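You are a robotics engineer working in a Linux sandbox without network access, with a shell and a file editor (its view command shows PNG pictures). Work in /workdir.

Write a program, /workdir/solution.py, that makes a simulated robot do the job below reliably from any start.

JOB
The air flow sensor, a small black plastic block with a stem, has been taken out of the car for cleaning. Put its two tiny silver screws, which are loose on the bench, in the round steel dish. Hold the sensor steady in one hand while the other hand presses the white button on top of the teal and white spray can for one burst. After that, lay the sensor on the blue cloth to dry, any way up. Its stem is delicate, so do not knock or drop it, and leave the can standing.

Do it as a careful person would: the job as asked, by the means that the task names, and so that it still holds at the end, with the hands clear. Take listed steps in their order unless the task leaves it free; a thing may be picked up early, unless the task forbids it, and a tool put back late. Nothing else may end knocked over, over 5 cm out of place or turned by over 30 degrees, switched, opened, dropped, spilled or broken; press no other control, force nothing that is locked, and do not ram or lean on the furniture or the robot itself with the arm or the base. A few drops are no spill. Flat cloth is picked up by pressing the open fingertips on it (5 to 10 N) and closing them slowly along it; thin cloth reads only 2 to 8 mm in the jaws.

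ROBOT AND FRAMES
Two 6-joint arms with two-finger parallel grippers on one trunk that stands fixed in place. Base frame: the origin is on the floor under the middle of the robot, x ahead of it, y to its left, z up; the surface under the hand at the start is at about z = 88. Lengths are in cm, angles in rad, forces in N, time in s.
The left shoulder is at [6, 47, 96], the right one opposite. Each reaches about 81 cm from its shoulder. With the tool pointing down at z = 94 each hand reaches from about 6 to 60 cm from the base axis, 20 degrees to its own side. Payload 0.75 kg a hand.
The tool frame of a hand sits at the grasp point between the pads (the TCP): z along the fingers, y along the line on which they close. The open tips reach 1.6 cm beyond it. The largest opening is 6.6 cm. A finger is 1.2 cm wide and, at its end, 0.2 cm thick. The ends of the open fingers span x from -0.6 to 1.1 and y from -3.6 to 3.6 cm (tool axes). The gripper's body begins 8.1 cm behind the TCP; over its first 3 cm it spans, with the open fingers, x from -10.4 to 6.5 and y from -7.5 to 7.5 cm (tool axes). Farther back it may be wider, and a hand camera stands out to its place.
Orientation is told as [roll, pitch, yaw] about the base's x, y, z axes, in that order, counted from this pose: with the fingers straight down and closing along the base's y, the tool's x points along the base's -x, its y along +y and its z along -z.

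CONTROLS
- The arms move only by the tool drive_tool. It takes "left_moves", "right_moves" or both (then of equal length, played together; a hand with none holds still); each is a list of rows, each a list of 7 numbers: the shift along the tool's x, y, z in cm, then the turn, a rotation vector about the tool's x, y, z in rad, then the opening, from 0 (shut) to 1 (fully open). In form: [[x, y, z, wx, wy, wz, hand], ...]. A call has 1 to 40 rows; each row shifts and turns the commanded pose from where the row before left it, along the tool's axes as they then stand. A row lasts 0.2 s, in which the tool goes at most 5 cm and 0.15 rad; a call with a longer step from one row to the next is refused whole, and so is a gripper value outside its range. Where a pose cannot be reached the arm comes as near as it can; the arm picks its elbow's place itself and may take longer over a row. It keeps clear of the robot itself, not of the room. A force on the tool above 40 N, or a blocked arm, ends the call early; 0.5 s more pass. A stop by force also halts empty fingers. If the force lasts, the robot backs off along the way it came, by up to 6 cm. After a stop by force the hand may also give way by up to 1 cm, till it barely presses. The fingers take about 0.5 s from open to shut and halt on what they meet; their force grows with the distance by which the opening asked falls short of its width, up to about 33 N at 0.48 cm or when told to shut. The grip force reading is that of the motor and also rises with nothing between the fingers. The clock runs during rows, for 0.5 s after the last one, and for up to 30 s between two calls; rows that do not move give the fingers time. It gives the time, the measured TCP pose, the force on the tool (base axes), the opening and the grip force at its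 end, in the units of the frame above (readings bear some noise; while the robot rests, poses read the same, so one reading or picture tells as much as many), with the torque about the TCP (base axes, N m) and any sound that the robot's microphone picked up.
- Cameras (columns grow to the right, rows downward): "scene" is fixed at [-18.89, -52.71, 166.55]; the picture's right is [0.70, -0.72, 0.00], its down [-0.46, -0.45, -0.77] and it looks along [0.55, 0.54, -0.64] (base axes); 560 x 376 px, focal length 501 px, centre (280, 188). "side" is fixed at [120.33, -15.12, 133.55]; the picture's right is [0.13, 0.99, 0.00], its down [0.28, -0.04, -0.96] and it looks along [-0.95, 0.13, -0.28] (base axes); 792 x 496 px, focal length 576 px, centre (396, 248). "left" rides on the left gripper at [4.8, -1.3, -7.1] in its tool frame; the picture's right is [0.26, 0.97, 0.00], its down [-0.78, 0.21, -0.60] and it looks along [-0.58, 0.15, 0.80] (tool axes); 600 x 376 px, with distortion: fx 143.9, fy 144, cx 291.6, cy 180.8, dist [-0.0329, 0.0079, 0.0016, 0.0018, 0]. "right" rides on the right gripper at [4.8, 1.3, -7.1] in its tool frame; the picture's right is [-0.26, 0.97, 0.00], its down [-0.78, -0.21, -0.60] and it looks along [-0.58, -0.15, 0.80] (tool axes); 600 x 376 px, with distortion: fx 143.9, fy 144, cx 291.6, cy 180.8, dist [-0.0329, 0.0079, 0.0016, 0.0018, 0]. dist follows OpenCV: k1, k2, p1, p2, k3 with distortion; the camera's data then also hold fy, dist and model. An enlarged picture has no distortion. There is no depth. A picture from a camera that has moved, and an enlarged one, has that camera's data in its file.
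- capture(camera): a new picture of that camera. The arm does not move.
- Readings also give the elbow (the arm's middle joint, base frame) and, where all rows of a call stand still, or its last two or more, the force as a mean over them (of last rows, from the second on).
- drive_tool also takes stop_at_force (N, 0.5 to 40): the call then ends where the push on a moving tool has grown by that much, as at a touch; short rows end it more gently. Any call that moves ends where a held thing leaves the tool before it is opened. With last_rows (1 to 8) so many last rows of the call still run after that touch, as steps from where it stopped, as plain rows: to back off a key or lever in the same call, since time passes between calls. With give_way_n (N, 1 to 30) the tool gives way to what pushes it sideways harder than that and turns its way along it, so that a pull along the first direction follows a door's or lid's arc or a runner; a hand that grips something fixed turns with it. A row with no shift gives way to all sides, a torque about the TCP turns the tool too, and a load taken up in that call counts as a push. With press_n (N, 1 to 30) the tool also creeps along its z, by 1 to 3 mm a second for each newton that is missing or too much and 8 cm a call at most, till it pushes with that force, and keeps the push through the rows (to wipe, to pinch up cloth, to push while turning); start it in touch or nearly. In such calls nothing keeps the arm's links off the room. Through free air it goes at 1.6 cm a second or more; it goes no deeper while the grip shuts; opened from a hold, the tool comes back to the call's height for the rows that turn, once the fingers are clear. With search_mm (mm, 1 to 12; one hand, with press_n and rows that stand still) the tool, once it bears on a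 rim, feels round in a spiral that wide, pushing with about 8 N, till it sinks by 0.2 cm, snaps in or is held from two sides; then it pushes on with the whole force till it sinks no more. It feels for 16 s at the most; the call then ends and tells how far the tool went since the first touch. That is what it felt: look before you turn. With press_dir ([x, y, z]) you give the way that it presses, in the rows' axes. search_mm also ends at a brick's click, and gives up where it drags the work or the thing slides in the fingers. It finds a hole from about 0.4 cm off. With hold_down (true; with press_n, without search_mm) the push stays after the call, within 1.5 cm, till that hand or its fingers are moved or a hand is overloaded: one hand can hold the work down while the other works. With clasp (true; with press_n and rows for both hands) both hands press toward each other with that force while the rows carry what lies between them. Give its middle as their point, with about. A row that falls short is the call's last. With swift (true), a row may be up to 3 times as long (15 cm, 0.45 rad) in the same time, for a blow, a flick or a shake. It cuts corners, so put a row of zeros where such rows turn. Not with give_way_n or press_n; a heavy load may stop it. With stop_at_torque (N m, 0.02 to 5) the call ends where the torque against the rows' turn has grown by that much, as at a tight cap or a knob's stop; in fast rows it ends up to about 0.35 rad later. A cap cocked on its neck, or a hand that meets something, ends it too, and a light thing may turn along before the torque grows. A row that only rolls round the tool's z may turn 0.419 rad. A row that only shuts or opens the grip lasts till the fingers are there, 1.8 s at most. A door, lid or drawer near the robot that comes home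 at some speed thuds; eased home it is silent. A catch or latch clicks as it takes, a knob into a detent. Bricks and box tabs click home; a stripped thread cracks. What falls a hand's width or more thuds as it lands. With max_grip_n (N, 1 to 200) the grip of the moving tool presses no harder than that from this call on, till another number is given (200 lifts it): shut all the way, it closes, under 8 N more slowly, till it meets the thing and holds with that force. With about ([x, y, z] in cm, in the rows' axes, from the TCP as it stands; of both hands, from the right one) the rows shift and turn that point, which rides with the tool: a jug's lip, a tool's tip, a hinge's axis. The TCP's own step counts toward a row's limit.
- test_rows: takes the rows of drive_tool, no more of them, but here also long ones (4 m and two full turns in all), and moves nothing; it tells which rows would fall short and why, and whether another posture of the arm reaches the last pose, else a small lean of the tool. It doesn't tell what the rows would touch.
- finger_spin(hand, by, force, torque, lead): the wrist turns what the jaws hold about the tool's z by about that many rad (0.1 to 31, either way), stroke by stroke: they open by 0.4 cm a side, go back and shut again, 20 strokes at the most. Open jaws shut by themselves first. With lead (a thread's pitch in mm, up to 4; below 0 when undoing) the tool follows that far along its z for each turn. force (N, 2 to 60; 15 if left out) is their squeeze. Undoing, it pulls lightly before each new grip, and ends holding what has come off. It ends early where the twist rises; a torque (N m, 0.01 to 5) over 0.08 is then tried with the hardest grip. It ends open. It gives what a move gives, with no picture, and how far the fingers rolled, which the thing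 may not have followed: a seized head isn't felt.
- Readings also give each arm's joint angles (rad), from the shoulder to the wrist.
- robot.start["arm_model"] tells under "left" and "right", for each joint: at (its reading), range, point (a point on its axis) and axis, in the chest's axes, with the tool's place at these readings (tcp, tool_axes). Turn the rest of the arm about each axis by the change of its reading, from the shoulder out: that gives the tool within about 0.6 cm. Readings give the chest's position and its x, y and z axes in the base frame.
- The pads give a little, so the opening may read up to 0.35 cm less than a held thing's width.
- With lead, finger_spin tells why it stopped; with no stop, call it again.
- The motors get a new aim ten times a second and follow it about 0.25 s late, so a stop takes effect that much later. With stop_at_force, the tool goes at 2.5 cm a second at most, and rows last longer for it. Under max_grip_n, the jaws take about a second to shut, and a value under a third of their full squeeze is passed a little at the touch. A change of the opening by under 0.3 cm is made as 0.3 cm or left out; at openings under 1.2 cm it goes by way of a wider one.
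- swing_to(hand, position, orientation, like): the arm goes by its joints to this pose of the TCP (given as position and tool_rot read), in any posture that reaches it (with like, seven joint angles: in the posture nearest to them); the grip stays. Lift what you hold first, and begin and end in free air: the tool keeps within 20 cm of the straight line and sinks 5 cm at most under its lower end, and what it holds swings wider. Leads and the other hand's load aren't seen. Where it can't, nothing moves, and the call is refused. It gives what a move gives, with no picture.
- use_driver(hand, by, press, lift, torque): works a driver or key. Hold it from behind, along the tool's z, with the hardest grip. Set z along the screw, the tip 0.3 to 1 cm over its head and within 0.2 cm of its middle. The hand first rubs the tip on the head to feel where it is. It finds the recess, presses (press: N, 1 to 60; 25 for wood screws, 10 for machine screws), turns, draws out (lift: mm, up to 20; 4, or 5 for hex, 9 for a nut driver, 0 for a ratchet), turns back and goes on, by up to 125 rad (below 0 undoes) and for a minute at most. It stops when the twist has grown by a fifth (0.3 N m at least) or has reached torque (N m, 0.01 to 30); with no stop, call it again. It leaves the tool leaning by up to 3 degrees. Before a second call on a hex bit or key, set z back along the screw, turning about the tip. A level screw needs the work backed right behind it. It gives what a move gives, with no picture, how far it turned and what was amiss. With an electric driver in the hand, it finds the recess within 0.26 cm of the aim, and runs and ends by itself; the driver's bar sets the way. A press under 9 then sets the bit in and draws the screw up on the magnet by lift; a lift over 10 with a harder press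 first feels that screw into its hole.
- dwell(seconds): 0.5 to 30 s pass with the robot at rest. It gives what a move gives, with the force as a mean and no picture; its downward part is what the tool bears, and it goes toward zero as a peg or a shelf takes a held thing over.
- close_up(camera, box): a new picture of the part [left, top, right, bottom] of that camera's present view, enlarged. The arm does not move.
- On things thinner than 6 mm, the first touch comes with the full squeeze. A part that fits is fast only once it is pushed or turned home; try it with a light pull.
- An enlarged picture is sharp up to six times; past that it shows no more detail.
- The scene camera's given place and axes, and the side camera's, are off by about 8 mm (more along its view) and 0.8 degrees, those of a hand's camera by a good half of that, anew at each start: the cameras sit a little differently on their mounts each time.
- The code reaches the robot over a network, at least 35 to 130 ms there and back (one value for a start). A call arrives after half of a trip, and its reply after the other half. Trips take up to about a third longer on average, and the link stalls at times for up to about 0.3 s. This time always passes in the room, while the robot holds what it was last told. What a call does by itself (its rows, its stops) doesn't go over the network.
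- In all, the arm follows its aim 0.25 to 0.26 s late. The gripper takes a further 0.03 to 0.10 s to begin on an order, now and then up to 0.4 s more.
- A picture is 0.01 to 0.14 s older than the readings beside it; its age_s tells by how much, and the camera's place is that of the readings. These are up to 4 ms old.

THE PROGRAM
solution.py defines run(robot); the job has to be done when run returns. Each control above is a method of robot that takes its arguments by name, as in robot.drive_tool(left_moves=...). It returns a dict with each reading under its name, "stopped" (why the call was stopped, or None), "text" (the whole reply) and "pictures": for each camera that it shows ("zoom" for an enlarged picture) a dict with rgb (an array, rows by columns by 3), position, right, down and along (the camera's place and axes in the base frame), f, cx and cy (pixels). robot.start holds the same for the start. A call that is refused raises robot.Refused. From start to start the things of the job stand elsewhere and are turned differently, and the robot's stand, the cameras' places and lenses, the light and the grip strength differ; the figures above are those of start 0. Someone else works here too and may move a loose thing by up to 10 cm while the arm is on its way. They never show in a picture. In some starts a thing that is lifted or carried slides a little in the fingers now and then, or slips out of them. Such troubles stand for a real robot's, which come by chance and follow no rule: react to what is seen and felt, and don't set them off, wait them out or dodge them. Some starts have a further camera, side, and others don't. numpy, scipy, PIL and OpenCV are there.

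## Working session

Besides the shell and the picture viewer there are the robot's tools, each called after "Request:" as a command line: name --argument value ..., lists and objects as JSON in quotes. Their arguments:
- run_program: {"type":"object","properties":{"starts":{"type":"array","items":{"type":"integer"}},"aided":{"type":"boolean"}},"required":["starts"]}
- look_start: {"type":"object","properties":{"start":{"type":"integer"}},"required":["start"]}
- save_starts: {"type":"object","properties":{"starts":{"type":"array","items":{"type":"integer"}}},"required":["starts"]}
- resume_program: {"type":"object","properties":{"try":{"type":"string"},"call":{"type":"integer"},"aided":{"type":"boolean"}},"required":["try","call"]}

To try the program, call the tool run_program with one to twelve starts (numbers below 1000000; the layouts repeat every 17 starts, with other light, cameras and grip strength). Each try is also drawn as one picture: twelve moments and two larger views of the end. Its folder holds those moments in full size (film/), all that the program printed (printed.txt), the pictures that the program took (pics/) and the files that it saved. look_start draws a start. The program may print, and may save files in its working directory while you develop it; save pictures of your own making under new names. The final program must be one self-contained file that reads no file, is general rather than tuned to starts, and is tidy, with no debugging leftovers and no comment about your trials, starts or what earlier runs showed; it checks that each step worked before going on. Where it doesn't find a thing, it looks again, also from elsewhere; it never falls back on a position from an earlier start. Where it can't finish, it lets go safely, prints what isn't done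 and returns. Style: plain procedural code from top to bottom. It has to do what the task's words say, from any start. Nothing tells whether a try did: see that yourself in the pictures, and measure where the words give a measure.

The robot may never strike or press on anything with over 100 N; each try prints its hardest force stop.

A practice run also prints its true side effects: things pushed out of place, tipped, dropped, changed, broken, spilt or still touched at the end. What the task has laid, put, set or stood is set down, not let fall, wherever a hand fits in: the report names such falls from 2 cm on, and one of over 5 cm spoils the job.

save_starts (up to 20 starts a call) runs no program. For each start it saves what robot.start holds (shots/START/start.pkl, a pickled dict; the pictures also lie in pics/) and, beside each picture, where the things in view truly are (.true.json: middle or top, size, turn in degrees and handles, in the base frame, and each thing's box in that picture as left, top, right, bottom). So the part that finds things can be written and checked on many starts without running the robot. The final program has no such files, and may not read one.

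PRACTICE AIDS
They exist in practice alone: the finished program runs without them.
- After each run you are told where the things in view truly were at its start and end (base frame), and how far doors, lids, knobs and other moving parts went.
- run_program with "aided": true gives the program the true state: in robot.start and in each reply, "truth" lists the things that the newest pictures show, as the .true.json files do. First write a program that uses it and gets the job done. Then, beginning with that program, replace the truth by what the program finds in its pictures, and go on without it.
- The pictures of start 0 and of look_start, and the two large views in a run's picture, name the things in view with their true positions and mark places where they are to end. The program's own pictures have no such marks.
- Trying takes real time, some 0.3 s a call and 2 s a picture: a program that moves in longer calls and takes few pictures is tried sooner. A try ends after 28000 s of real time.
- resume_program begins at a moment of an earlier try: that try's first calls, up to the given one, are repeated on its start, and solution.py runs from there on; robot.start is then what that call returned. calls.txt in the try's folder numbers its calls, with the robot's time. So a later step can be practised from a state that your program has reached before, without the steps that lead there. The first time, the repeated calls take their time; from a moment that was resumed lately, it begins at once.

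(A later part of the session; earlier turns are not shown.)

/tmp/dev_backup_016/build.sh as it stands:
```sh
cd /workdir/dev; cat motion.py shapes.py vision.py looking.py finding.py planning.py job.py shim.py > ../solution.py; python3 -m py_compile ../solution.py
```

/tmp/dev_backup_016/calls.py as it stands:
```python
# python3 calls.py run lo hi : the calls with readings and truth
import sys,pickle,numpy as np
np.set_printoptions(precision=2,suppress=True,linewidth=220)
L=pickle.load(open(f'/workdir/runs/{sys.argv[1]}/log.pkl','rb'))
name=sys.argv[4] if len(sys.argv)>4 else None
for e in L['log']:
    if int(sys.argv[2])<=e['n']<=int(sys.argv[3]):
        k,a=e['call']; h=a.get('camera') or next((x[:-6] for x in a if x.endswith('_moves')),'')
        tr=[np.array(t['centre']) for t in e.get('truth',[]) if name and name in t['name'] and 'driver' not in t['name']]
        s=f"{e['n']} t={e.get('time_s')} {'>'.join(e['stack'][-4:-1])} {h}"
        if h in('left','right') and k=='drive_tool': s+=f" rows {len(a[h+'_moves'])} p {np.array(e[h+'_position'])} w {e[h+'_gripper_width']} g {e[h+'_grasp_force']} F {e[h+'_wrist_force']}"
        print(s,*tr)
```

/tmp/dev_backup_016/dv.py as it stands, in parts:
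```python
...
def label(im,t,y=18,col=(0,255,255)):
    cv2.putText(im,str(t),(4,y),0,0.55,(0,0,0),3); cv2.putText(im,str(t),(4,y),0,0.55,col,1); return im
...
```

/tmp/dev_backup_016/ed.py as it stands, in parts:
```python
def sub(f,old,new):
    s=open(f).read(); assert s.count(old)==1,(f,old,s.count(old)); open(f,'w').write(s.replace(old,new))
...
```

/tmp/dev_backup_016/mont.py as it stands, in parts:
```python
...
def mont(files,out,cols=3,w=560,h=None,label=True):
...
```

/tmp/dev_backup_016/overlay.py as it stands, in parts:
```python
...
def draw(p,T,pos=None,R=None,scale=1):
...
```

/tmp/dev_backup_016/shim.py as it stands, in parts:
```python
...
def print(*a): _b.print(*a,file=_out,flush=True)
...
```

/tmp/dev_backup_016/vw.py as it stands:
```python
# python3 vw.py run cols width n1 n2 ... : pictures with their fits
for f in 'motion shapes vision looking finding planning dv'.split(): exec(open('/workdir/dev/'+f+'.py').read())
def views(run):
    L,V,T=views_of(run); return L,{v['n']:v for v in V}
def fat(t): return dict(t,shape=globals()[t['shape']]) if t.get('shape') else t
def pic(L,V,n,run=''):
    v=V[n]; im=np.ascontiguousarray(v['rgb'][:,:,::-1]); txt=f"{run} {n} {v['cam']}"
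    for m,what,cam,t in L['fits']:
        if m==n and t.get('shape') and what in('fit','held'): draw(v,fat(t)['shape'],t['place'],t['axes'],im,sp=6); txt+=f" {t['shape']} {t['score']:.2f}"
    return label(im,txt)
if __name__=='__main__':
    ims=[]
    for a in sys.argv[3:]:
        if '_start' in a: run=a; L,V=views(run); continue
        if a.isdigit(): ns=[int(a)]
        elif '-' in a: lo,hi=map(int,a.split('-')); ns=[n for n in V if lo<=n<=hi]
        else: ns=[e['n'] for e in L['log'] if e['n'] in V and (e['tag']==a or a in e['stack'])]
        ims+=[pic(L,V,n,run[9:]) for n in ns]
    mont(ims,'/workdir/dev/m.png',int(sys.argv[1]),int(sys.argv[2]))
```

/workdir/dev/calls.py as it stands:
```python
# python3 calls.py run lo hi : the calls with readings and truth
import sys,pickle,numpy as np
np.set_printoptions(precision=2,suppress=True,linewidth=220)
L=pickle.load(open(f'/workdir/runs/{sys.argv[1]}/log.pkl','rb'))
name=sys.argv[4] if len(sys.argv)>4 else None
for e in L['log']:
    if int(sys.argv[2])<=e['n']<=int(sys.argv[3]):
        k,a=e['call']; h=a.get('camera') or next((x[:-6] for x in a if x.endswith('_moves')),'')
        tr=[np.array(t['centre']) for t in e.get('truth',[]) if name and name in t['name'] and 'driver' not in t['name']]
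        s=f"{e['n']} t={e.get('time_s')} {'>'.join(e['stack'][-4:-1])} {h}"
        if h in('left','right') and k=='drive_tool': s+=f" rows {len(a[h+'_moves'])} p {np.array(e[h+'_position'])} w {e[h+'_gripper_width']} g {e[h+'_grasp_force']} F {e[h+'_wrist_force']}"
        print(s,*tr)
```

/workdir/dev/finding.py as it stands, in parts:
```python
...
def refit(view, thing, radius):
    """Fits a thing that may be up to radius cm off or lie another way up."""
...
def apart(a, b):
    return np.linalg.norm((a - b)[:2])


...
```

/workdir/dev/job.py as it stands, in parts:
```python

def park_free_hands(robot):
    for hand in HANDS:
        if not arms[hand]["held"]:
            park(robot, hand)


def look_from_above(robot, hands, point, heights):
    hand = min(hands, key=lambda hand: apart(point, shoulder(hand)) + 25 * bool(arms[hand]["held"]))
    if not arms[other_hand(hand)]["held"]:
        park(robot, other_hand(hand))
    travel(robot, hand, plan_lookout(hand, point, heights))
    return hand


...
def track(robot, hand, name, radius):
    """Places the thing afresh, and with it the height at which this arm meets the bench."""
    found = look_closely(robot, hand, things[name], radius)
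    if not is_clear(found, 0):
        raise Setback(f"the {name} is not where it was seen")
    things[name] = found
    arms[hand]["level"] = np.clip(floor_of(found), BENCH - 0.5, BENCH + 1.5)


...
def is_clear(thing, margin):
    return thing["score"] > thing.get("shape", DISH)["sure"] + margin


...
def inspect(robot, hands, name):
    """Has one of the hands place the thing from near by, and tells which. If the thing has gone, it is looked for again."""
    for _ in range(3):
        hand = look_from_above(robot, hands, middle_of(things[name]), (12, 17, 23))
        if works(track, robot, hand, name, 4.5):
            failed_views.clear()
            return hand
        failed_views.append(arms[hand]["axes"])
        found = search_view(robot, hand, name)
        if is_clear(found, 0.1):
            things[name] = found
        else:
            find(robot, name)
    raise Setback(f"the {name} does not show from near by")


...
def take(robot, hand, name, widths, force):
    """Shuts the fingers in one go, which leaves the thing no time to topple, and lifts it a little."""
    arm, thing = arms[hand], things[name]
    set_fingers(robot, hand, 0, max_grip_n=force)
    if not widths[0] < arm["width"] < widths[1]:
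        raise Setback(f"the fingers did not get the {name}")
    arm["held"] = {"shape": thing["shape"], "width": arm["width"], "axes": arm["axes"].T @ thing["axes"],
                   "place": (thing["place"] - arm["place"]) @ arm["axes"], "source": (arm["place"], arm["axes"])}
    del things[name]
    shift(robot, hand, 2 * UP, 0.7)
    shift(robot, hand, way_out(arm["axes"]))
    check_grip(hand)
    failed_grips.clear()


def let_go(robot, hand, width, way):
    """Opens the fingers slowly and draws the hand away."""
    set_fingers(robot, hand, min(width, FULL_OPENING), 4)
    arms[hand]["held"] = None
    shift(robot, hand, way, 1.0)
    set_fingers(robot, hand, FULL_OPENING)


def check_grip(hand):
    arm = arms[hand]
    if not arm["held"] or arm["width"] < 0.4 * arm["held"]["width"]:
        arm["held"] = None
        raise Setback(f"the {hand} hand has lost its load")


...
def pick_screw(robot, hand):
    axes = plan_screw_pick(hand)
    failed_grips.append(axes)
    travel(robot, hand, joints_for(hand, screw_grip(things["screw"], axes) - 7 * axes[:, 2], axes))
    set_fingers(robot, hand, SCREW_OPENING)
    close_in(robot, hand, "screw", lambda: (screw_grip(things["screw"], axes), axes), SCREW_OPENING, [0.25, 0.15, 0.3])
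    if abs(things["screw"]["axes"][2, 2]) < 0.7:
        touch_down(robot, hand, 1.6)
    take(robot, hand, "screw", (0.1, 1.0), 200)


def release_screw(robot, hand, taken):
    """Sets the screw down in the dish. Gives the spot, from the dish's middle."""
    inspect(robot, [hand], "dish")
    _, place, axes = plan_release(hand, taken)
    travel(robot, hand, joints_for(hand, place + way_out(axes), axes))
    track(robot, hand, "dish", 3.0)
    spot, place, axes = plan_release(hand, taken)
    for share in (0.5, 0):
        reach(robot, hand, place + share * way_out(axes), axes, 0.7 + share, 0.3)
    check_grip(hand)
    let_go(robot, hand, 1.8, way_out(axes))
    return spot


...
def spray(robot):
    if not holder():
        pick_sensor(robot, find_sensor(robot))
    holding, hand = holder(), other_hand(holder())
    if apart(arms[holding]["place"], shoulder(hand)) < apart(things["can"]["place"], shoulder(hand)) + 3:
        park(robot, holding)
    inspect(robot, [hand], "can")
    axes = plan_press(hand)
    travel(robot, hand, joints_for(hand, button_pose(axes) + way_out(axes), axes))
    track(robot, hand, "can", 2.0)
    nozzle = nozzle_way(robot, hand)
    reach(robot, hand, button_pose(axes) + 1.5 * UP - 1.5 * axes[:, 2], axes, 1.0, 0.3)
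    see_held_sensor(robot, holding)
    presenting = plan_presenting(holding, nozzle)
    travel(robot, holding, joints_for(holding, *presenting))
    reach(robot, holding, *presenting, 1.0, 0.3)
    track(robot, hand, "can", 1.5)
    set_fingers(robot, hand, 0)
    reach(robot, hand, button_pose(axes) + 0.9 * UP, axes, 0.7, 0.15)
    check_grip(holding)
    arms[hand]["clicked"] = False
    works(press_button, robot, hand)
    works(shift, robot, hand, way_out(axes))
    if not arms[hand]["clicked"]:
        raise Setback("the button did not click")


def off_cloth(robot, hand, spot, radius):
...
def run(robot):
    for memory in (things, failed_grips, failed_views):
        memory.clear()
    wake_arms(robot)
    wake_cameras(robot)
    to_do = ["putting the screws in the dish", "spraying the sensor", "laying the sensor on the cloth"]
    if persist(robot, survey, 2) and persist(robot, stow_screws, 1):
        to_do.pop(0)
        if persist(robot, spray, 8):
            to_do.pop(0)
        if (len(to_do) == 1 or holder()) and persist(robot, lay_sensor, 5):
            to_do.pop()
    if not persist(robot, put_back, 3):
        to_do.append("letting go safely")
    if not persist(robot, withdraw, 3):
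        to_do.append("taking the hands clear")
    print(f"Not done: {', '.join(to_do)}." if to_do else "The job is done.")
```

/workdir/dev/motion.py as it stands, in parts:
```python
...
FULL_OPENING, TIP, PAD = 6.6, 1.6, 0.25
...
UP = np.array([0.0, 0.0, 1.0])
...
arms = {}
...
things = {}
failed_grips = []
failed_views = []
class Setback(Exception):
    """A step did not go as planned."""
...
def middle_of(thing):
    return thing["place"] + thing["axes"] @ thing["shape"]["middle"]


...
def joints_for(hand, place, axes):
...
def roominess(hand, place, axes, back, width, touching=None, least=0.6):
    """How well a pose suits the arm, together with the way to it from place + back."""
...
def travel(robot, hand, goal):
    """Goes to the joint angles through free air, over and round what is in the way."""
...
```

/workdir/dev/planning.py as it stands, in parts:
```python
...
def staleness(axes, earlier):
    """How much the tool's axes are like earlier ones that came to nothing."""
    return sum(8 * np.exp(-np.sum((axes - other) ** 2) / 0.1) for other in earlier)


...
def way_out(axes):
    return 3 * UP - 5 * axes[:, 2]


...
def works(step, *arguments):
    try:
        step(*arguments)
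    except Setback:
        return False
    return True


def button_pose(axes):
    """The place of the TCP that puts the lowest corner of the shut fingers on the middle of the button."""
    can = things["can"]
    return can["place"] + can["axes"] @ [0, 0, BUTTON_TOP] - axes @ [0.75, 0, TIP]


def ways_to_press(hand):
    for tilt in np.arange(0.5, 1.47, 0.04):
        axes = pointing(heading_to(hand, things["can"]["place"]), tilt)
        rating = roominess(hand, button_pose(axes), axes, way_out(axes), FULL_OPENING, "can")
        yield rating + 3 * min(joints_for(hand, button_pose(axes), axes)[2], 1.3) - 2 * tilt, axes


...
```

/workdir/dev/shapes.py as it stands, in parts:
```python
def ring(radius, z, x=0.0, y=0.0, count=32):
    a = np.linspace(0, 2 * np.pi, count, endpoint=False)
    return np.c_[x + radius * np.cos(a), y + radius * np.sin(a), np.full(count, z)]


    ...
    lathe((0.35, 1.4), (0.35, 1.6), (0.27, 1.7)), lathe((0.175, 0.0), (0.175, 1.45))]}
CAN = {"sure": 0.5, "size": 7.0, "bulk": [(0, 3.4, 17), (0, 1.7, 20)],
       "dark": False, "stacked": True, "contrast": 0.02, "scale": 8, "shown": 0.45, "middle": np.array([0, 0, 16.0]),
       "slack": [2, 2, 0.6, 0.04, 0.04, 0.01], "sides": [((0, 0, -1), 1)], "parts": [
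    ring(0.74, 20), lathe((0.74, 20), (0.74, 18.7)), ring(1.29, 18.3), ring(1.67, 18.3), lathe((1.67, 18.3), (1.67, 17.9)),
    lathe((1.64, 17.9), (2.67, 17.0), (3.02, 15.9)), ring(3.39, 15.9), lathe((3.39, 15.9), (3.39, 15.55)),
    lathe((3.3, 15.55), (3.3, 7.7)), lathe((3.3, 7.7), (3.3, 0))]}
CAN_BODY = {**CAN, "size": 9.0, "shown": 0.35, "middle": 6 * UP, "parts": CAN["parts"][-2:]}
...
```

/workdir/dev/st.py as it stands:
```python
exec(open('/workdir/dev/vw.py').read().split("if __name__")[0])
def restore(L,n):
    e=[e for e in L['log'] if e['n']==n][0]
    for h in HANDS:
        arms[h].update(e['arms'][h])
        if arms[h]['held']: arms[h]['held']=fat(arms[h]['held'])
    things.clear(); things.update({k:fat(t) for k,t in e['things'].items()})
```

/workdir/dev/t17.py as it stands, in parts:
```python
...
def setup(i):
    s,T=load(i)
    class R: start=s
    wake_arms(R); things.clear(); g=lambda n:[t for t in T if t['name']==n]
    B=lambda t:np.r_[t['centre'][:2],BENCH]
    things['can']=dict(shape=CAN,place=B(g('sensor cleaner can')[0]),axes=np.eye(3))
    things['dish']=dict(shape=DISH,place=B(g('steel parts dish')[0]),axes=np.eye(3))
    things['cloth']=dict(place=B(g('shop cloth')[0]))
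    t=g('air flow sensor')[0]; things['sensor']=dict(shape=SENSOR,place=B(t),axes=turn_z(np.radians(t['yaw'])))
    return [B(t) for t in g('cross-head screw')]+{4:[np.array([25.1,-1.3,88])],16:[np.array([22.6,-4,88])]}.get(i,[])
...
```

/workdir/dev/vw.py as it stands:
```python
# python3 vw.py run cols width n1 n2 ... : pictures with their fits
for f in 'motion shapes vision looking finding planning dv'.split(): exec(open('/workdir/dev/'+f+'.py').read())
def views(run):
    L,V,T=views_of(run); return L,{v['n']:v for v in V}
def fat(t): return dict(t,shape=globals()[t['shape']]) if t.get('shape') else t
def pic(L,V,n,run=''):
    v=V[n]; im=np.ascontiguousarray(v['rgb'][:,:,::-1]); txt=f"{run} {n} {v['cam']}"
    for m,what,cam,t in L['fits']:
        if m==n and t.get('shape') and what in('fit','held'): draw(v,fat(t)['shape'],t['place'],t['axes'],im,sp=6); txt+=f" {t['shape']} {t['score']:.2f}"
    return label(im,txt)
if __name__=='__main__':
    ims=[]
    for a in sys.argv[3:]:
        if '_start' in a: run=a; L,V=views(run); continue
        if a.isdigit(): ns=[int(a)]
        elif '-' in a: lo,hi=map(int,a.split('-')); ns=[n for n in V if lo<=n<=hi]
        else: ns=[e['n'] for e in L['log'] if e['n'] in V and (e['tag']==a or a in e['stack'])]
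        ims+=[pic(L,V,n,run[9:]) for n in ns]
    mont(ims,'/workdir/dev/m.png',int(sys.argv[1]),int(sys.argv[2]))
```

```bash
cd /workdir/dev; python3 rep.py 020 | cut -c1-500; grep -h "press\|heard" ../runs/020_start36/dbg.txt ../runs/020_start39/dbg.txt; cat ../runs/020_start36/printed.txt; for r in 017 018 019; do grep -h "spray button slides" ../runs/${r}_*/*.txt | cut -c1-140; done | head
```

```text
020_start35 m0.65 | m0.81 | m0.8 | g28 | in dish 1 | g71 | g75 | in dish 2 | nozzle [-1.   -0.01  0.  ] | CLICK[153] | off [-12.2  -1.2   1.8] | b60/1.00 | b41/1.00 | touch [ 0.25  0.05 -0.33] | b51/1.00 | The job is done. | END calls 185 time 374.8 cpu 151 | press [ 0.01 -0.06 -0.95] 2.05 True
020_start36 m0.82 | m0.84 | g26 | in dish 1 | g68 | in dish 2 | 
   !!128 the can is not where it was seen. | 
   !!133 the can is not where it was seen. | 
   !!138 the can is not where it was seen. | 
   !!143 the can is not where it was seen. | 
   !!148 the can is not where it was seen. | 
   !!153 the can is not where it was seen. | 
   !!158 the can is not where it was seen. | 
   !!163 the can is not where it was seen. | b60/1.00 | b52/1.00 | touch [ 0.13  0.16 -0.01] | b46/1.00 | Not done: spraying the sensor. | END calls 190 time 332.2 cpu 114 | 
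020_start37 m0.78 | m0.82 | g40 | in dish 1 | g91 | in dish 2 | nozzle [-1.    0.02  0.  ] | CLICK[170] | off [-11.7   0.2   1. ] | b60/1.00 | b50/1.00 | touch [ 0.14  0.2  -0.28] | b37/1.00 | The job is done. | END calls 200 time 391.7 cpu 172 | press [ 0.02 -0.22 -1.01] 2.99 True
020_start38 m0.76 | m0.84 | g32 | in dish 1 | g74 | g77 | g81 | in dish 2 | 
   !!127 the sensor is not where it was seen. | nozzle [-1.    0.01  0.  ] | CLICK[169] | off [-11.1   0.1  -0.6] | b40/1.00 | b44/1.00 | touch [0.13 0.27 0.32] | b60/1.00 | The job is done. | END calls 198 time 356.8 cpu 111 | press [ 0.06 -0.07 -1.02] 1.98 True
020_start39 m0.76 | m0.82 | g32 | in dish 1 | g78 | in dish 2 | 
   !!140 the can is not where it was seen. | 
   !!145 the can is not where it was seen. | 
   !!150 the can is not where it was seen. | 
   !!155 the can is not where it was seen. | 
   !!160 the can is not where it was seen. | 
   !!165 the can is not where it was seen. | 
   !!170 the can is not where it was seen. | 
   !!175 the can is not where it was seen. | b60/1.00 | b46/1.00 | touch [ 0.29 -0.12 -0.51] | b49/1.00 | Not done: spraying the sensor. | END calls 202 time 351.6 cpu 120 | 
020_start45 m0.76 | m0.84 | g36 | in dish 1 | g82 | in dish 2 | nozzle [-1.    0.06  0.  ] | CLICK[162] | off [-12.6  -0.1   1.9] | b60/1.00 | b41/1.00 | touch [ 0.1  -0.02  0.32] | b35/1.00 | The job is done. | END calls 191 time 319.1 cpu 97 | press [ 0.2   0.3  -1.77] 4.23 True
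```

```bash
cd /workdir/dev; python3 vw.py 3 420 020_start36 124-133 020_start39 135-145; grep "CAN" ../runs/020_start39/dbg.txt | sed -n 5,14p | cut -c1-120; grep "CAN" ../runs/020_start36/dbg.txt | sed -n 5,12p | cut -c1-120
```

```text
[80] fit left CAN_BODY 0.83 at [ 41.72 -19.93  88.32] up [-0.01  0.05  1.  ] err [-0.28 -1.93]
[86] fit left CAN_BODY 0.48 at [ 47.9  -16.71  89.69] up [ 0.   -0.01  1.  ] err [5.9  1.29]
[89] fit left CAN_BODY 0.32 at [ 41.07 -20.09  88.35] up [-0.01  0.04  1.  ] err [-0.93 -2.09]
[138] fit left CAN 0.78 at [ 42.75 -19.18  88.71] up [0.04 0.01 1.  ] err [ 0.75 -1.18]
[140] fit left CAN 0.46 at [ 42.31 -19.34  88.71] up [ 0.07 -0.02  1.  ] err [ 0.31 -1.34]
[143] fit left CAN 0.78 at [ 42.88 -19.17  88.83] up [0.05 0.01 1.  ] err [ 0.88 -1.17]
[145] fit left CAN 0.40 at [ 42.26 -19.28  88.68] up [ 0.07 -0.02  1.  ] err [ 0.26 -1.28]
[148] fit left CAN 0.78 at [ 42.97 -19.18  88.86] up [0.05 0.01 1.  ] err [ 0.97 -1.18]
[150] fit left CAN 0.43 at [ 42.25 -19.27  88.7 ] up [ 0.07 -0.02  1.  ] err [ 0.25 -1.27]
[153] fit left CAN 0.77 at [ 42.92 -19.14  88.79] up [0.05 0.01 1.  ] err [ 0.92 -1.14]
[75] fit left CAN_BODY 0.56 at [ 37.29 -13.71  88.7 ] up [-0.02 -0.01  1.  ] err [ 0.29 -0.71]
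[79] fit left CAN_BODY 0.50 at [ 41.36 -18.    86.29] up [-0. -0.  1.] err [ 4.36 -5.  ]
[126] fit left CAN 0.55 at [ 36.56 -14.5   88.32] up [-0.01 -0.04  1.  ] err [-0.44 -1.5 ]
[128] fit left CAN 0.39 at [ 36.8  -13.56  88.03] up [-0.01 -0.01  1.  ] err [-0.2  -0.56]
[131] fit left CAN 0.58 at [ 36.61 -14.61  88.45] up [ 0.01 -0.06  1.  ] err [-0.39 -1.61]
[133] fit left CAN 0.36 at [ 36.96 -14.04  88.64] up [ 0.01 -0.05  1.  ] err [-0.04 -1.04]
[136] fit left CAN 0.57 at [ 36.5  -14.73  88.21] up [ 0.01 -0.05  1.  ] err [-0.5  -1.73]
[138] fit left CAN 0.43 at [ 37.06 -14.15  88.31] up [ 0.01 -0.05  1.  ] err [ 0.06 -1.15]
```

View /workdir/dev/m.png

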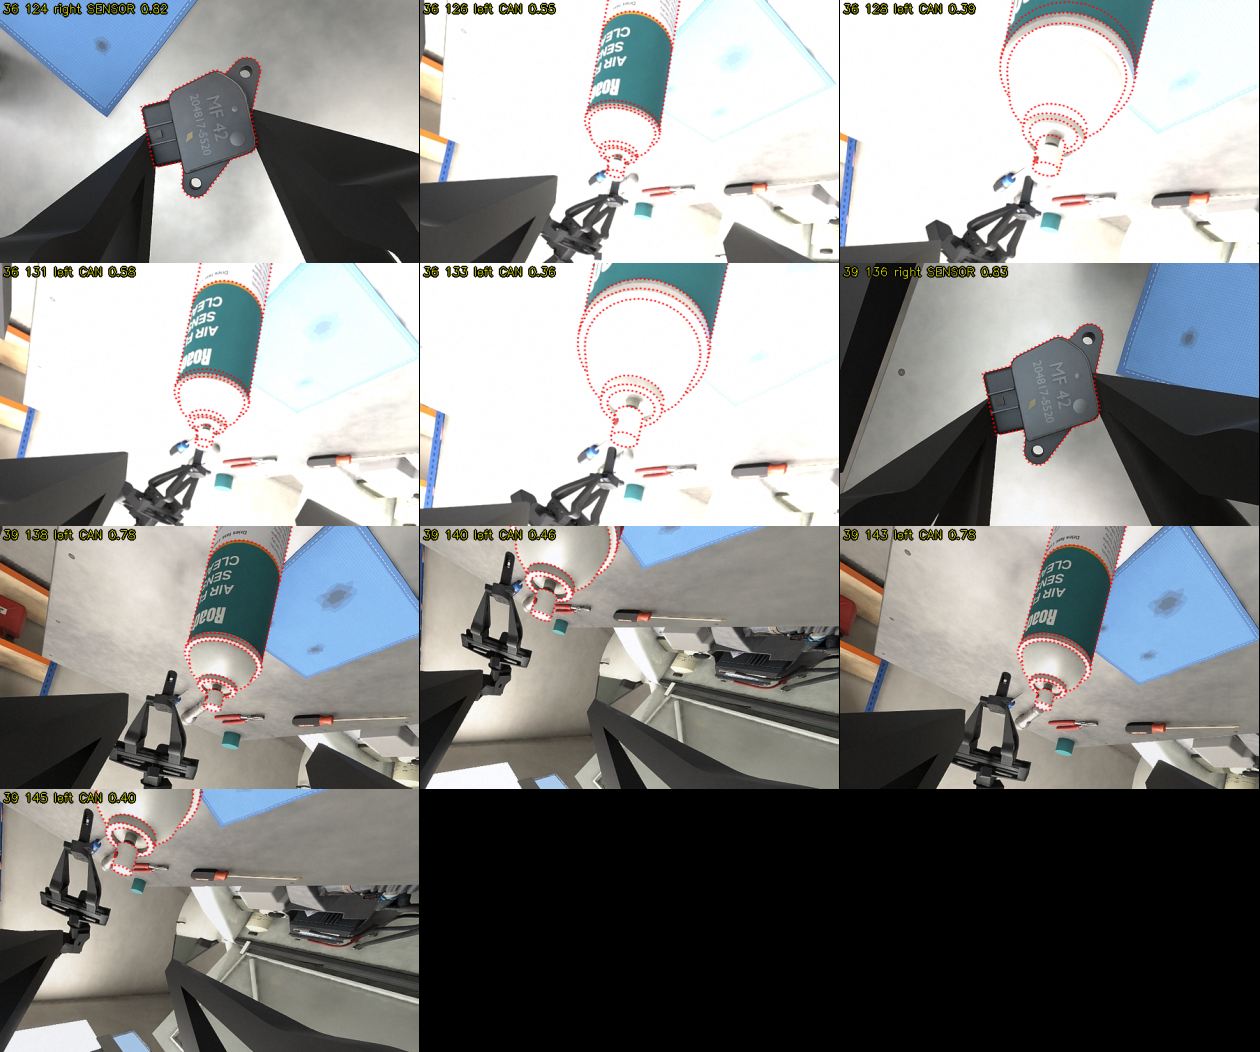

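```bash
cd /workdir/dev; cat > t51.py <<'E'
exec(open("/workdir/dev/st.py").read())
import sys
runs=sorted(os.path.basename(p) for p in glob.glob('/workdir/runs/01[789]_*')+glob.glob('/workdir/runs/020_*'))[int(sys.argv[1])::2]
TOP={**CAN,"parts":CAN["parts"][:-1],"shown":0.35}
for run in runs:
    L,V=views(run); o=[]
    for n,what,cam,t in L['fits']:
        e=[e for e in L['log'] if e['n']==n][0]
        if what=='fit' and t.get('shape')=='CAN' and e['stack'][-5:-3]==['spray','track'] and len(o)<2:
            restore(L,n); v=V[n]; th=fat(t); r=[]
            for thr,sh in ((247,CAN),(232,CAN),(232,TOP)):
                glare=lambda view:(view["rgb"].min(2) > thr).astype(np.uint8)
                r.append(refit(v,{**th,'shape':sh},1.5)['score'])
            # the same with the can imagined elsewhere
            fs=[refit(v,{**th,'shape':TOP,'place':th['place']+d},2.0) for d in ring(5.5,0,count=6)]
            fs=[f['score'] for f in fs if apart(middle_of(f),middle_of(th))>0.8]
            o.append(f"tilt {np.arccos(-arms[cam]['axes'][2,2]):.2f} {np.array(r)} false {max(fs+[0]):.2f}")
    if o: print(run,' | '.join(o),flush=True)
E
(python3 t51.py 0 > o0.txt &  python3 t51.py 1 > o1.txt; wait); cat o0.txt o1.txt | sort
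```

```text
017_start11 tilt 1.18 [0.75 0.75 0.75] false 0.28 | tilt 1.18 [0.72 0.72 0.72] false 0.39
017_start12 tilt 1.06 [0.83 0.83 0.83] false 0.47 | tilt 1.06 [0.79 0.79 0.79] false 0.56
017_start5 tilt 1.34 [0.74 0.74 0.74] false 0.47 | tilt 1.34 [0.73 0.73 0.74] false 0.34
017_start7 tilt 1.05 [0.78 0.78 0.78] false 0.44 | tilt 1.07 [0.74 0.75 0.75] false 0.43
017_start9 tilt 1.19 [0.7  0.71 0.71] false 0.54 | tilt 1.19 [0.73 0.73 0.73] false 0.39
018_start10 tilt 0.49 [0.79 0.79 0.79] false 0.18 | tilt 0.50 [0.76 0.76 0.76] false 0.25
018_start13 tilt 1.30 [0.76 0.76 0.76] false 0.46 | tilt 1.31 [0.65 0.65 0.74] false 0.30
018_start14 tilt 1.06 [0.82 0.82 0.82] false 0.27 | tilt 1.06 [0.77 0.77 0.77] false 0.32
018_start15 tilt 1.02 [0.71 0.72 0.72] false 0.38 | tilt 1.02 [0.74 0.75 0.75] false 0.25
018_start16 tilt 1.02 [0.8 0.8 0.8] false 0.45 | tilt 1.03 [0.8 0.8 0.8] false 0.43
018_start22 tilt 1.34 [0.72 0.72 0.72] false 0.46 | tilt 1.34 [0.69 0.69 0.72] false 0.47
019_start34 tilt 1.06 [0.74 0.74 0.74] false 0.25 | tilt 1.07 [0.72 0.72 0.72] false 0.27
019_start35 tilt 1.05 [0.79 0.79 0.79] false 0.46 | tilt 1.06 [0.75 0.75 0.74] false 0.54
019_start37 tilt 1.02 [0.8 0.8 0.8] false 0.24 | tilt 1.03 [0.79 0.79 0.79] false 0.26
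019_start40 tilt 1.14 [0.75 0.75 0.75] false 0.41 | tilt 1.14 [0.75 0.75 0.75] false 0.26
019_start41 tilt 1.06 [0.78 0.78 0.78] false 0.51 | tilt 1.06 [0.75 0.75 0.75] false 0.25
019_start42 tilt 1.09 [0.76 0.76 0.76] false 0.44 | tilt 1.10 [0.73 0.73 0.73] false 0.44
019_start43 tilt 1.18 [0.74 0.74 0.74] false 0.53 | tilt 1.19 [0.69 0.69 0.69] false 0.34
019_start44 tilt 1.18 [0.69 0.69 0.69] false 0.46 | tilt 1.18 [0.69 0.69 0.69] false 0.34
019_start45 tilt 1.18 [0.79 0.79 0.79] false 0.47 | tilt 1.18 [0.72 0.72 0.72] false 0.50
020_start35 tilt 1.06 [0.78 0.78 0.78] false 0.47 | tilt 1.06 [0.74 0.74 0.74] false 0.26
020_start36 tilt 1.10 [0.41 0.41 0.49] false 0.32 | tilt 1.06 [0.39 0.39 0.6 ] false 0.33
020_start37 tilt 1.02 [0.8 0.8 0.8] false 0.24 | tilt 1.02 [0.78 0.79 0.79] false 0.27
020_start38 tilt 1.06 [0.78 0.78 0.78] false 0.19 | tilt 1.06 [0.76 0.76 0.78] false 0.33
020_start39 tilt 1.33 [0.46 0.46 0.75] false 0.38 | tilt 1.34 [0.4 0.4 0.7] false 0.37
020_start45 tilt 1.18 [0.75 0.75 0.75] false 0.33 | tilt 1.19 [0.74 0.74 0.78] false 0.25
```

```bash
cd /workdir/dev; python3 - <<'E'
from ed import *
sub('shapes.py','CAN = {"sure": 0.5,','CAN = {"sure": 0.56,')
sub('shapes.py','"scale": 8, "shown": 0.45,','"scale": 8, "shown": 0.3,')
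sub('job.py','''    if not is_clear(found, 0):
        raise Setback(f"the {name} is not where it was seen")''','''    if not is_clear(found, -0.04 * min(len(failed_views), 4)):
        failed_views.append(arms[hand]["axes"])
        raise Setback(f"the {name} is not where it was seen")''')
sub('job.py','''    """Places the thing afresh, and with it the height at which this arm meets the bench."""''','''    """Places the thing afresh, and with it the height at which this arm meets the bench. Where views stay poor, less will do."""''')
sub('job.py','''            failed_views.clear()
            return hand
        failed_views.append(arms[hand]["axes"])
''','''            return hand
''')
sub('job.py','''    check_grip(hand)
    failed_grips.clear()
''','''    check_grip(hand)
    forget_failures()
''')
sub('job.py','''    for memory in (things, failed_grips, failed_views):
        memory.clear()
''','''    things.clear()
    forget_failures()
''')
sub('job.py','def park_free_hands(','''def forget_failures():
    failed_grips.clear()
    failed_views.clear()


def park_free_hands(''')
sub('job.py','''    let_go(robot, hand, 1.8, way_out(axes))
    return spot''','''    let_go(robot, hand, 1.8, way_out(axes))
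    forget_failures()
    return spot''')
sub('job.py','''        raise Setback("the button did not click")
''','''        raise Setback("the button did not click")
    forget_failures()
''')
sub('job.py','''    travel(robot, hand, joints_for(hand, button_pose(axes) + way_out(axes), axes))
''','''    failed_grips.append(axes)
    travel(robot, hand, joints_for(hand, button_pose(axes) + way_from_button(axes), axes))
''')
sub('job.py','''    works(shift, robot, hand, way_out(axes))
    if not arms[hand]["clicked"]''','''    works(shift, robot, hand, way_out(axes))
    if not arms[hand]["clicked"]''')
sub('planning.py','''        rating = roominess(hand, button_pose(axes), axes, way_out(axes), FULL_OPENING, "can")
''','''        rating = roominess(hand, button_pose(axes), axes, way_from_button(axes), FULL_OPENING, "can")
        rating -= 0.25 * staleness(axes, failed_grips)
''')
sub('planning.py','def ways_to_press(','''def way_from_button(axes):
    return 1.5 * UP - 6.5 * axes[:, 2]


def ways_to_press(''')
sub('job.py','''    track(robot, hand, "can", 2.0)
    nozzle''','''    track(robot, hand, "can", 3.0)
    nozzle''')
E
sh build.sh; (python3 t17.py 0 > o0.txt &  python3 t17.py 1 > o1.txt; wait); grep -ho "press.*" o0.txt o1.txt | cut -c1-170; grep -h '!!' o0.txt o1.txt
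```

```text
press l tilt 61 gap 19.5 el 1.12 wr 0.49 | present r tilt 40 gap 2.7 el 1.98 wr 0.92 6.7
press l tilt 61 gap 19.5 el 1.12 wr 0.49 | present r tilt 40 gap 2.7 el 1.98 wr 0.92 5.6
press l tilt 61 gap 19.5 el 1.12 wr 0.49 | present r tilt 40 gap 2.7 el 1.98 wr 0.92 6.5
press l tilt 65 gap 18.6 el 1.05 wr 0.40 | present r tilt 40 gap 3.5 el 1.90 wr 1.08 6.8
press l tilt 61 gap 19.5 el 1.12 wr 0.49 | present r tilt 40 gap 4.2 el 2.07 wr 0.85 5.6
press r tilt 68 gap 11.9 el 1.02 wr 0.36 | present l tilt 40 gap 4.1 el 2.13 wr 0.97 6.4
press l tilt 61 gap 19.5 el 1.12 wr 0.49 | present r tilt 40 gap 4.3 el 2.02 wr 0.95 6.9
press l tilt 61 gap 19.5 el 1.12 wr 0.49 | present r tilt 40 gap 2.7 el 1.98 wr 0.92 5.6
press l tilt 56 gap 20.4 el 1.28 wr 0.54 | present r tilt 40 gap 4.3 el 1.92 wr 0.90 5.8
press l tilt 61 gap 19.5 el 1.12 wr 0.49 | present r tilt 40 gap 2.7 el 1.98 wr 0.92 6.6
press l tilt 56 gap 20.4 el 1.28 wr 0.54 | present r tilt 40 gap 4.2 el 1.93 wr 0.88 7.2
press l tilt 72 gap 17.2 el 0.85 wr 0.32 | present r tilt 40 gap 3.4 el 2.05 wr 0.89 5.3
press l tilt 61 gap 19.5 el 1.12 wr 0.49 | present r tilt 40 gap 2.7 el 1.98 wr 0.92 6.6
press l tilt 68 gap 18.1 el 0.95 wr 0.39 | present r tilt 40 gap 4.2 el 2.11 wr 0.98 6.9
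press l tilt 68 gap 18.1 el 0.95 wr 0.39 | present r tilt 40 gap 4.2 el 2.15 wr 0.98 6.5
press l tilt 72 gap 17.2 el 0.85 wr 0.32 | present r tilt 40 gap 3.4 el 2.05 wr 0.89 5.6
press l tilt 56 gap 20.4 el 1.28 wr 0.54 | present r tilt 40 gap 4.3 el 1.92 wr 0.90 6.1
```

Request:
run_program --starts '[36,39]' --aided true

```text
start 36: the program ran to its end; ended at 313 s after 178 calls; force stops 0; side effects: none; picture: runs/021_start36/film.png
truly, at the start (base frame, cm): cross-head screw middle [32.5, -3.7, 88.9], turned 36.0 degrees; steel parts dish middle [64.6, 10.9, 90.1], turned -95.0 degrees; cross-head screw middle [38.4, 8.7, 88.9], turned -12.0 degrees; air flow sensor middle [51.9, -33.0, 91.0], turned 59.0 degrees; spray button middle [37.0, -13.0, 107.3], slid to -0.0 (shut 0.0, open 0.3); shop cloth middle [53.0, -16.0, 88.1], its own corners [[42.1, -7.2, 88.1], [44.3, -26.9, 88.1], [64.0, -24.9, 88.3], [61.9, -5.0, 88.1]], 100% lying open; sensor cleaner can middle [37.0, -13.0, 97.1], turned -90.0 degrees; data key middle [58.1, 30.0, 90.7], slid to -0.0 (shut 0.0, open 0.2); cross-head screwdriver middle [58.7, -56.8, 89.3], turned -82.0 degrees; read key middle [61.1, 31.7, 90.7], slid to -0.0 (shut 0.0, open 0.2); erase key middle [61.1, 28.3, 90.7], slid to -0.0 (shut 0.0, open 0.2); fault code reader middle [62.3, 30.0, 89.1], turned -90.0 degrees
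truly, at the end (base frame, cm): cross-head screw middle [65.5, 11.6, 89.7], turned 72.0 degrees; steel parts dish middle [64.6, 10.9, 90.1], turned -95.0 degrees; cross-head screw middle [64.2, 10.7, 89.7], turned 40.0 degrees; air flow sensor middle [50.8, -16.7, 89.6], turned -161.0 degrees; spray button middle [37.0, -13.0, 107.3], slid to -0.0 (shut 0.0, open 0.3); shop cloth middle [52.9, -15.9, 88.1], its own corners [[42.1, -7.0, 88.1], [44.2, -26.8, 88.1], [63.9, -24.8, 88.3], [61.9, -5.0, 88.1]], 100% lying open; sensor cleaner can middle [37.0, -13.0, 97.1], turned -90.0 degrees; data key middle [58.1, 30.0, 90.7], slid to -0.0 (shut 0.0, open 0.2); cross-head screwdriver middle [58.7, -56.8, 89.3], turned -82.0 degrees; read key middle [61.1, 31.7, 90.7], slid to -0.0 (shut 0.0, open 0.2); erase key middle [61.1, 28.3, 90.7], slid to -0.0 (shut 0.0, open 0.2)
truly, parts that move: spray button slides from 0 (shut) to 3 (open) mm: -0 at the start, -0 to 2.2 on the way, -0 at the end; data key slides from 0 (shut) to 2 (open) mm: -0 at the start, -0 to -0 on the way, -0 at the end; read key slides from 0 (shut) to 2 (open) mm: -0 at the start, -0 to -0 on the way, -0 at the end; erase key slides from 0 (shut) to 2 (open) mm: -0 at the start, -0 to -0 on the way, -0 at the end

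start 39: the program ran to its end; ended at 315 s after 179 calls; force stops 2, the hardest at 44 N; side effects: sensor cleaner tipped; sensor cleaner was pushed out of place; picture: runs/021_start39/film.png
truly, at the start (base frame, cm): cross-head screw middle [31.1, -3.5, 88.9], turned -3.0 degrees; steel parts dish middle [61.3, -0.6, 90.1], turned 19.0 degrees; cross-head screw middle [39.9, -11.4, 88.9], turned 166.0 degrees; air flow sensor middle [43.3, -35.3, 91.0], turned 127.0 degrees; spray button middle [42.0, -18.0, 107.3], slid to -0.0 (shut 0.0, open 0.3); shop cloth middle [58.0, -21.0, 88.1], its own corners [[47.1, -12.2, 88.1], [49.3, -31.9, 88.1], [69.0, -29.9, 88.3], [66.9, -10.0, 88.1]], 100% lying open; sensor cleaner can middle [42.0, -18.0, 97.1], turned -90.0 degrees
truly, at the end (base frame, cm): cross-head screw middle [61.9, -0.3, 89.7], turned 39.0 degrees; steel parts dish middle [61.3, -0.6, 90.1], turned 19.0 degrees; cross-head screw middle [60.1, 1.7, 89.7], turned -146.0 degrees; air flow sensor middle [58.7, -17.3, 89.5], turned 98.0 degrees; spray button middle [24.7, -34.7, 91.3], slid to -0.0 (shut 0.0, open 0.3); shop cloth middle [58.0, -21.0, 88.1], its own corners [[47.1, -12.2, 88.1], [49.3, -31.9, 88.1], [69.0, -29.9, 88.3], [66.9, -10.0, 88.1]], 100% lying open; sensor cleaner can middle [32.4, -27.9, 91.3], turned 131.0 degrees
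truly, parts that move: spray button slides from 0 (shut) to 3 (open) mm: -0 at the start, -0 to -0 on the way, -0 at the end; erase key slides from 0 (shut) to 2 (open) mm: -0 at the start, -0 to -0 on the way, -0 at the end; data key slides from 0 (shut) to 2 (open) mm: -0 at the start, -0 to -0 on the way, -0 at the end; read key slides from 0 (shut) to 2 (open) mm: -0 at the start, -0 to -0 on the way, -0 at the end
```

```bash
cd /workdir/dev; python3 rep.py 021 | cut -c1-700; sed -n '/held right/,$p' ../runs/021_start39/dbg.txt | head -40 | cut -c1-200; python3 calls.py 021_start39 130 160 "cleaner can" | cut -c1-200
```

```text
021_start36 m0.82 | m0.84 | g26 | in dish 1 | g65 | in dish 2 | nozzle [-1.    0.01  0.  ] | CLICK[149] | off [-14.    1.2   1.8] | b60/1.00 | b53/1.00 | touch [ 0.14  0.05 -0.02] | b46/1.00 | The job is done. | END calls 178 time 313.2 cpu 91 | press [ 0.05 -0.05 -1.02] 4.98 True
021_start39 m0.76 | m0.82 | g32 | in dish 1 | g70 | in dish 2 | 
   !!123 no room to look. | 
   !!123 no room to look. | 
   !!123 no room to look. | 
   !!123 no room to look. | 
   !!123 no room to look. | 
   !!123 no room to look. | 
   !!123 no room to look. | 
   !!123 no room to look. | b60/0.73 |   [138] t=255.8 [] stopped in row 33 (right hand): the force on the tool passed its limit at 40 N (the readings are from after the stop); the commanded pose is now the measured one persist>lay_sensor>travel>follow>drive | 
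   !!138 the right arm was stopped: stopped in row 33 (right hand): the force on the tool passed its limit at 40 N (the readings are from after the stop); the commanded pose is now the measured one. | b52/1.00 |   [147] t=261.9 [] stopped in row 4 (right hand): the force on the tool passed its limit at 44 N (the readings are from after the stop); the commanded pose is now the measured one persist>lay_sensor>travel>follow>drive | 
   !!147 the right arm was stopped: stopped in row 4 (right hand): the force on the tool passed its limit at 44 N (the readings are from after the stop); the commanded pose is now the measured one. | b54/0.72 | b41/1.00 | touch [ 0.18 -0.16 -1.23] | b51/1.00 | Not done: spraying the sensor. | END calls 179 time 315.1 cpu 104 | 
[123] held right SENSOR 0.83 at [ 45.5  -37.12  97.97] up [0.04 0.01 1.  ] err [0.18 0.05]
Setback: no room to look.
Setback: no room to look.
Setback: no room to look.
Setback: no room to look.
Setback: no room to look.
Setback: no room to look.
Setback: no room to look.
Setback: no room to look.
[132] found cloth scene  0.70 at [ 60.37 -23.6   88.  ] up  err [ 2.37 -2.6 ]
[133] held right SENSOR 0.83 at [ 45.49 -37.07  97.99] up [0.05 0.01 1.  ] err [0.2  0.06]
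[135] fit right CAN_BODY 0.08 at [ 53.28 -26.62  84.49] up [-0.01 -0.    1.  ] err [11.28 -8.62]
blue 60 0.7333333333333333
[137] held right SENSOR 0.80 at [ 64.22 -24.36  97.62] up [-0.95 -0.24  0.2 ] err [ 0.17 -0.  ]
  [138] t=255.8 [] stopped in row 33 (right hand): the force on the tool passed its limit at 40 N (the readings are from after the stop); the commanded pose is now the measured one persist>lay_sensor>
Setback: the right arm was stopped: stopped in row 33 (right hand): the force on the tool passed its limit at 40 N (the readings are from after the stop); the commanded pose is now the measured one.
[141] found cloth side  0.95 at [ 57.35 -22.04  88.  ] up  err [-0.65 -1.04]
[142] held right SENSOR 0.84 at [ 61.87 -19.52  98.37] up [-0.94 -0.25  0.22] err [ 0.43 -1.33]
[144] fit right CAN_BODY 0.23 at [ 51.25 -27.9   85.32] up [-0.01  0.01  1.  ] err [12.35 -9.2 ]
blue 52 1.0
[146] held right SENSOR 0.84 at [ 58.83 -21.16  97.97] up [-0.95 -0.23  0.23] err [ 0.38 -1.34]
  [147] t=261.9 [] stopped in row 4 (right hand): the force on the tool passed its limit at 44 N (the readings are from after the stop); the commanded pose is now the measured one persist>lay_sensor>t
Setback: the right arm was stopped: stopped in row 4 (right hand): the force on the tool passed its limit at 44 N (the readings are from after the stop); the commanded pose is now the measured one.
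[149] found cloth scene  0.70 at [ 60.4  -23.62  88.  ] up  err [ 2.4  -2.62]
[150] held right SENSOR 0.84 at [ 59.01 -20.48  98.52] up [-0.95 -0.24  0.2 ] err [ 0.46 -1.38]
[153] fit right CAN_BODY 0.06 at [ 53.45 -27.83  85.28] up [-0.  0.  1.] err [14.65 -9.13]
blue 54 0.7222222222222222
[155] held right SENSOR 0.76 at [ 64.53 -24.53  98.43] up [-0.95 -0.25  0.21] err [ 0.21 -0.03]
[157] fit right CAN_BODY 0.23 at [ 45.71 -28.29  88.56] up [-0.   -0.01  1.  ] err [ 6.91 -9.59]
blue 41 1.0
touch [ 0.18 -0.16 -1.23]
[177] fit right SENSOR 0.68 at [ 61.08 -20.73  88.16] up [-0.93 -0.23  0.27] err [ 0.   -1.66]
blue 51 1.0
Not done: spraying the sensor.
END calls 179 time 315.1 cpu 104
130 t=236.4 recover>back_off>works right rows 4 p [ 45.69 -38.62 104.2 ] w 3.9 g 22.2 F [4.1, -0.5, 0.6] [ 42.  -18.   97.1]
131 t=237.8 recover>back_off>works right rows 4 p [ 45.69 -38.62 104.2 ] w 3.9 g 21.9 F [3.0, 0.6, 1.3] [ 42.  -18.   97.1]
132 t=None lay_sensor>find>search_view scene [ 42.  -18.   97.1]
133 t=None lay_sensor>see_held_sensor>look right [ 42.  -18.   97.1]
134 t=247.4 lay_sensor>travel>follow right rows 40 p [ 62.06 -30.11  99.78] w 3.9 g 21.9 F [3.1, -1.2, 1.0] [ 42.  -18.   97.1]
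135 t=None mind_can>look_closely>look right [ 42.  -18.   97.1]
136 t=None lay_sensor>off_cloth>look right [ 42.  -18.   97.1]
137 t=None lay_sensor>see_held_sensor>look right [ 42.  -18.   97.1]
138 t=255.8 lay_sensor>travel>follow right rows 34 p [ 56.42 -16.75 100.59] w 3.9 g 22.0 F [-16.5, -16.3, -5.7] [ 41.8 -18.2  97.1]
139 t=257.1 recover>back_off>works right rows 4 p [ 56.44 -16.74 100.62] w 3.9 g 22.2 F [-16.1, -14.6, -5.4] [ 41.8 -18.2  97.1]
140 t=None lay_sensor>find>search_view scene [ 41.8 -18.2  97.1]
141 t=None lay_sensor>find>search_view side [ 41.8 -18.2  97.1]
142 t=None lay_sensor>see_held_sensor>look right [ 41.8 -18.2  97.1]
143 t=259.4 lay_sensor>travel>follow right rows 5 p [ 53.57 -18.09 100.23] w 3.9 g 22.5 F [7.0, 5.8, 5.9] [ 38.9 -18.7  97.2]
144 t=None mind_can>look_closely>look right [ 38.9 -18.7  97.2]
145 t=None lay_sensor>off_cloth>look right [ 38.9 -18.7  97.2]
146 t=None lay_sensor>see_held_sensor>look right [ 38.9 -18.7  97.2]
147 t=261.9 lay_sensor>travel>follow right rows 6 p [ 53.55 -17.61 100.57] w 3.9 g 23.1 F [-12.5, -13.2, -5.9] [ 38.8 -18.7  97.2]
148 t=263.3 recover>back_off>works right rows 4 p [ 53.53 -17.63 100.61] w 3.9 g 22.2 F [-11.7, -12.4, -5.7] [ 38.8 -18.7  97.1]
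149 t=None lay_sensor>find>search_view scene [ 38.8 -18.7  97.1]
150 t=None lay_sensor>see_held_sensor>look right [ 38.8 -18.7  97.1]
151 t=273.6 lay_sensor>travel>follow right rows 40 p [ 51.93 -33.06 117.85] w 3.9 g 22.1 F [-11.8, -2.4, -5.1] [ 38.8 -18.7  97.1]
152 t=276.7 lay_sensor>travel>follow right rows 13 p [ 62.24 -30.15 100.63] w 3.9 g 22.6 F [-11.0, -0.8, -4.1] [ 38.8 -18.7  97.1]
153 t=None mind_can>look_closely>look right [ 38.8 -18.7  97.1]
154 t=None lay_sensor>off_cloth>look right [ 38.8 -18.7  97.1]
155 t=None lay_sensor>see_held_sensor>look right [ 38.8 -18.7  97.1]
156 t=285.1 lay_sensor>travel>follow right rows 32 p [ 55.7  -17.56  93.94] w 3.9 g 22.5 F [-12.0, -11.7, -4.5] [ 38.8 -18.7  97.1]
157 t=None mind_can>look_closely>look right [ 38.8 -18.7  97.1]
158 t=None lay_sensor>off_cloth>look right [ 38.8 -18.7  97.1]
159 t=287.4 set_sensor_down>reach>follow right rows 5 p [ 56.16 -17.42  93.61] w 3.9 g 22.3 F [-0.5, -0.4, -0.5] [ 38.8 -18.7  97.1]
160 t=288.3 touch_down><genexpr>>sink right rows 2 p [ 56.14 -17.43  93.34] w 3.9 g 22.5 F [2.3, 2.7, 6.4] [ 38.8 -18.7  97.1]
```

```bash
cd /workdir/dev; grep -n "CAN" ../runs/021_start39/dbg.txt | cut -c1-130; python3 - <<'E'
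exec(open("/workdir/dev/st.py").read())
L,V=views('021_start39'); last=None
for e in L['log']:
    c=e['things'].get('can')
    if c and (last is None or (c['place']!=last).any()): print(e['n'],c['place'],round(c['score'],2),e['stack'][-5:]); last=c['place']
E
```

```text
3:[4] fit scene CAN 0.77 at [ 43.24 -17.85  88.5 ] up [0.03 0.01 1.  ] err [1.24 0.15]
4:[4] found can scene CAN 0.77 at [ 43.24 -17.85  88.5 ] up [0.03 0.01 1.  ] err [1.24 0.15]
17:[19] fit left CAN 0.77 at [ 42.88 -19.16  88.74] up [0.05 0.01 1.  ] err [ 0.88 -1.16]
18:[22] fit right CAN 0.71 at [ 40.79 -17.99  87.65] up [-0.05  0.03  1.  ] err [-1.21  0.01]
34:[72] fit left CAN_BODY 0.68 at [ 48.54 -27.72  86.35] up [0.02 0.02 1.  ] err [ 6.54 -9.72]
52:[109] fit right CAN_BODY 0.23 at [ 52.77 -27.39  86.4 ] up [ 0.01 -0.02  1.  ] err [10.77 -9.39]
54:[113] fit right CAN_BODY 0.18 at [ 51.72 -30.    85.07] up [0. 0. 1.] err [  9.72 -12.  ]
56:[117] fit right CAN_BODY 0.28 at [ 44.74 -22.89  86.43] up [0.01 0.   1.  ] err [ 2.74 -4.89]
69:[135] fit right CAN_BODY 0.08 at [ 53.28 -26.62  84.49] up [-0.01 -0.    1.  ] err [11.28 -8.62]
76:[144] fit right CAN_BODY 0.23 at [ 51.25 -27.9   85.32] up [-0.01  0.01  1.  ] err [12.35 -9.2 ]
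83:[153] fit right CAN_BODY 0.06 at [ 53.45 -27.83  85.28] up [-0.  0.  1.] err [14.65 -9.13]
86:[157] fit right CAN_BODY 0.23 at [ 45.71 -28.29  88.56] up [-0.   -0.01  1.  ] err [ 6.91 -9.59]
5 [ 43.24 -17.85  88.5 ] 0.77 ['persist', 'survey', 'find', 'search_view', 'enlarge']
20 [ 42.88 -19.16  88.74] 0.77 ['look_from_above', 'park', 'travel', 'follow', 'drive']
23 [ 40.79 -17.99  87.65] 0.71 ['inspect', 'look_from_above', 'travel', 'follow', 'drive']
73 [ 48.54 -27.72  86.35] 0.68 ['stow_screws', 'find_screw', 'confirm_screw', 'look', 'enlarge']
```

```bash
cd /workdir/dev; python3 - <<'E'
exec(open("/workdir/dev/st.py").read())
ims=[]
for run,n in (('021_start39',72),('020_start39',80),('020_start39',86),('020_start36',79)):
    L,V=views(run); restore(L,n); im=np.ascontiguousarray(V[n]['rgb'][:,:,::-1]); c=things['can']; draw(V[n],CAN_BODY,c['place'],c['axes'],im,(0,255,0),8)
    t=[t for m,w,cam,t in L['fits'] if m==n][0]; draw(V[n],CAN_BODY,t['place'],t['axes'],im,sp=6); ims.append(label(im,f"{run} {n} {t['score']:.2f}"))
mont(ims,'m.png',2,500)
E
```

```text
(no output)
```

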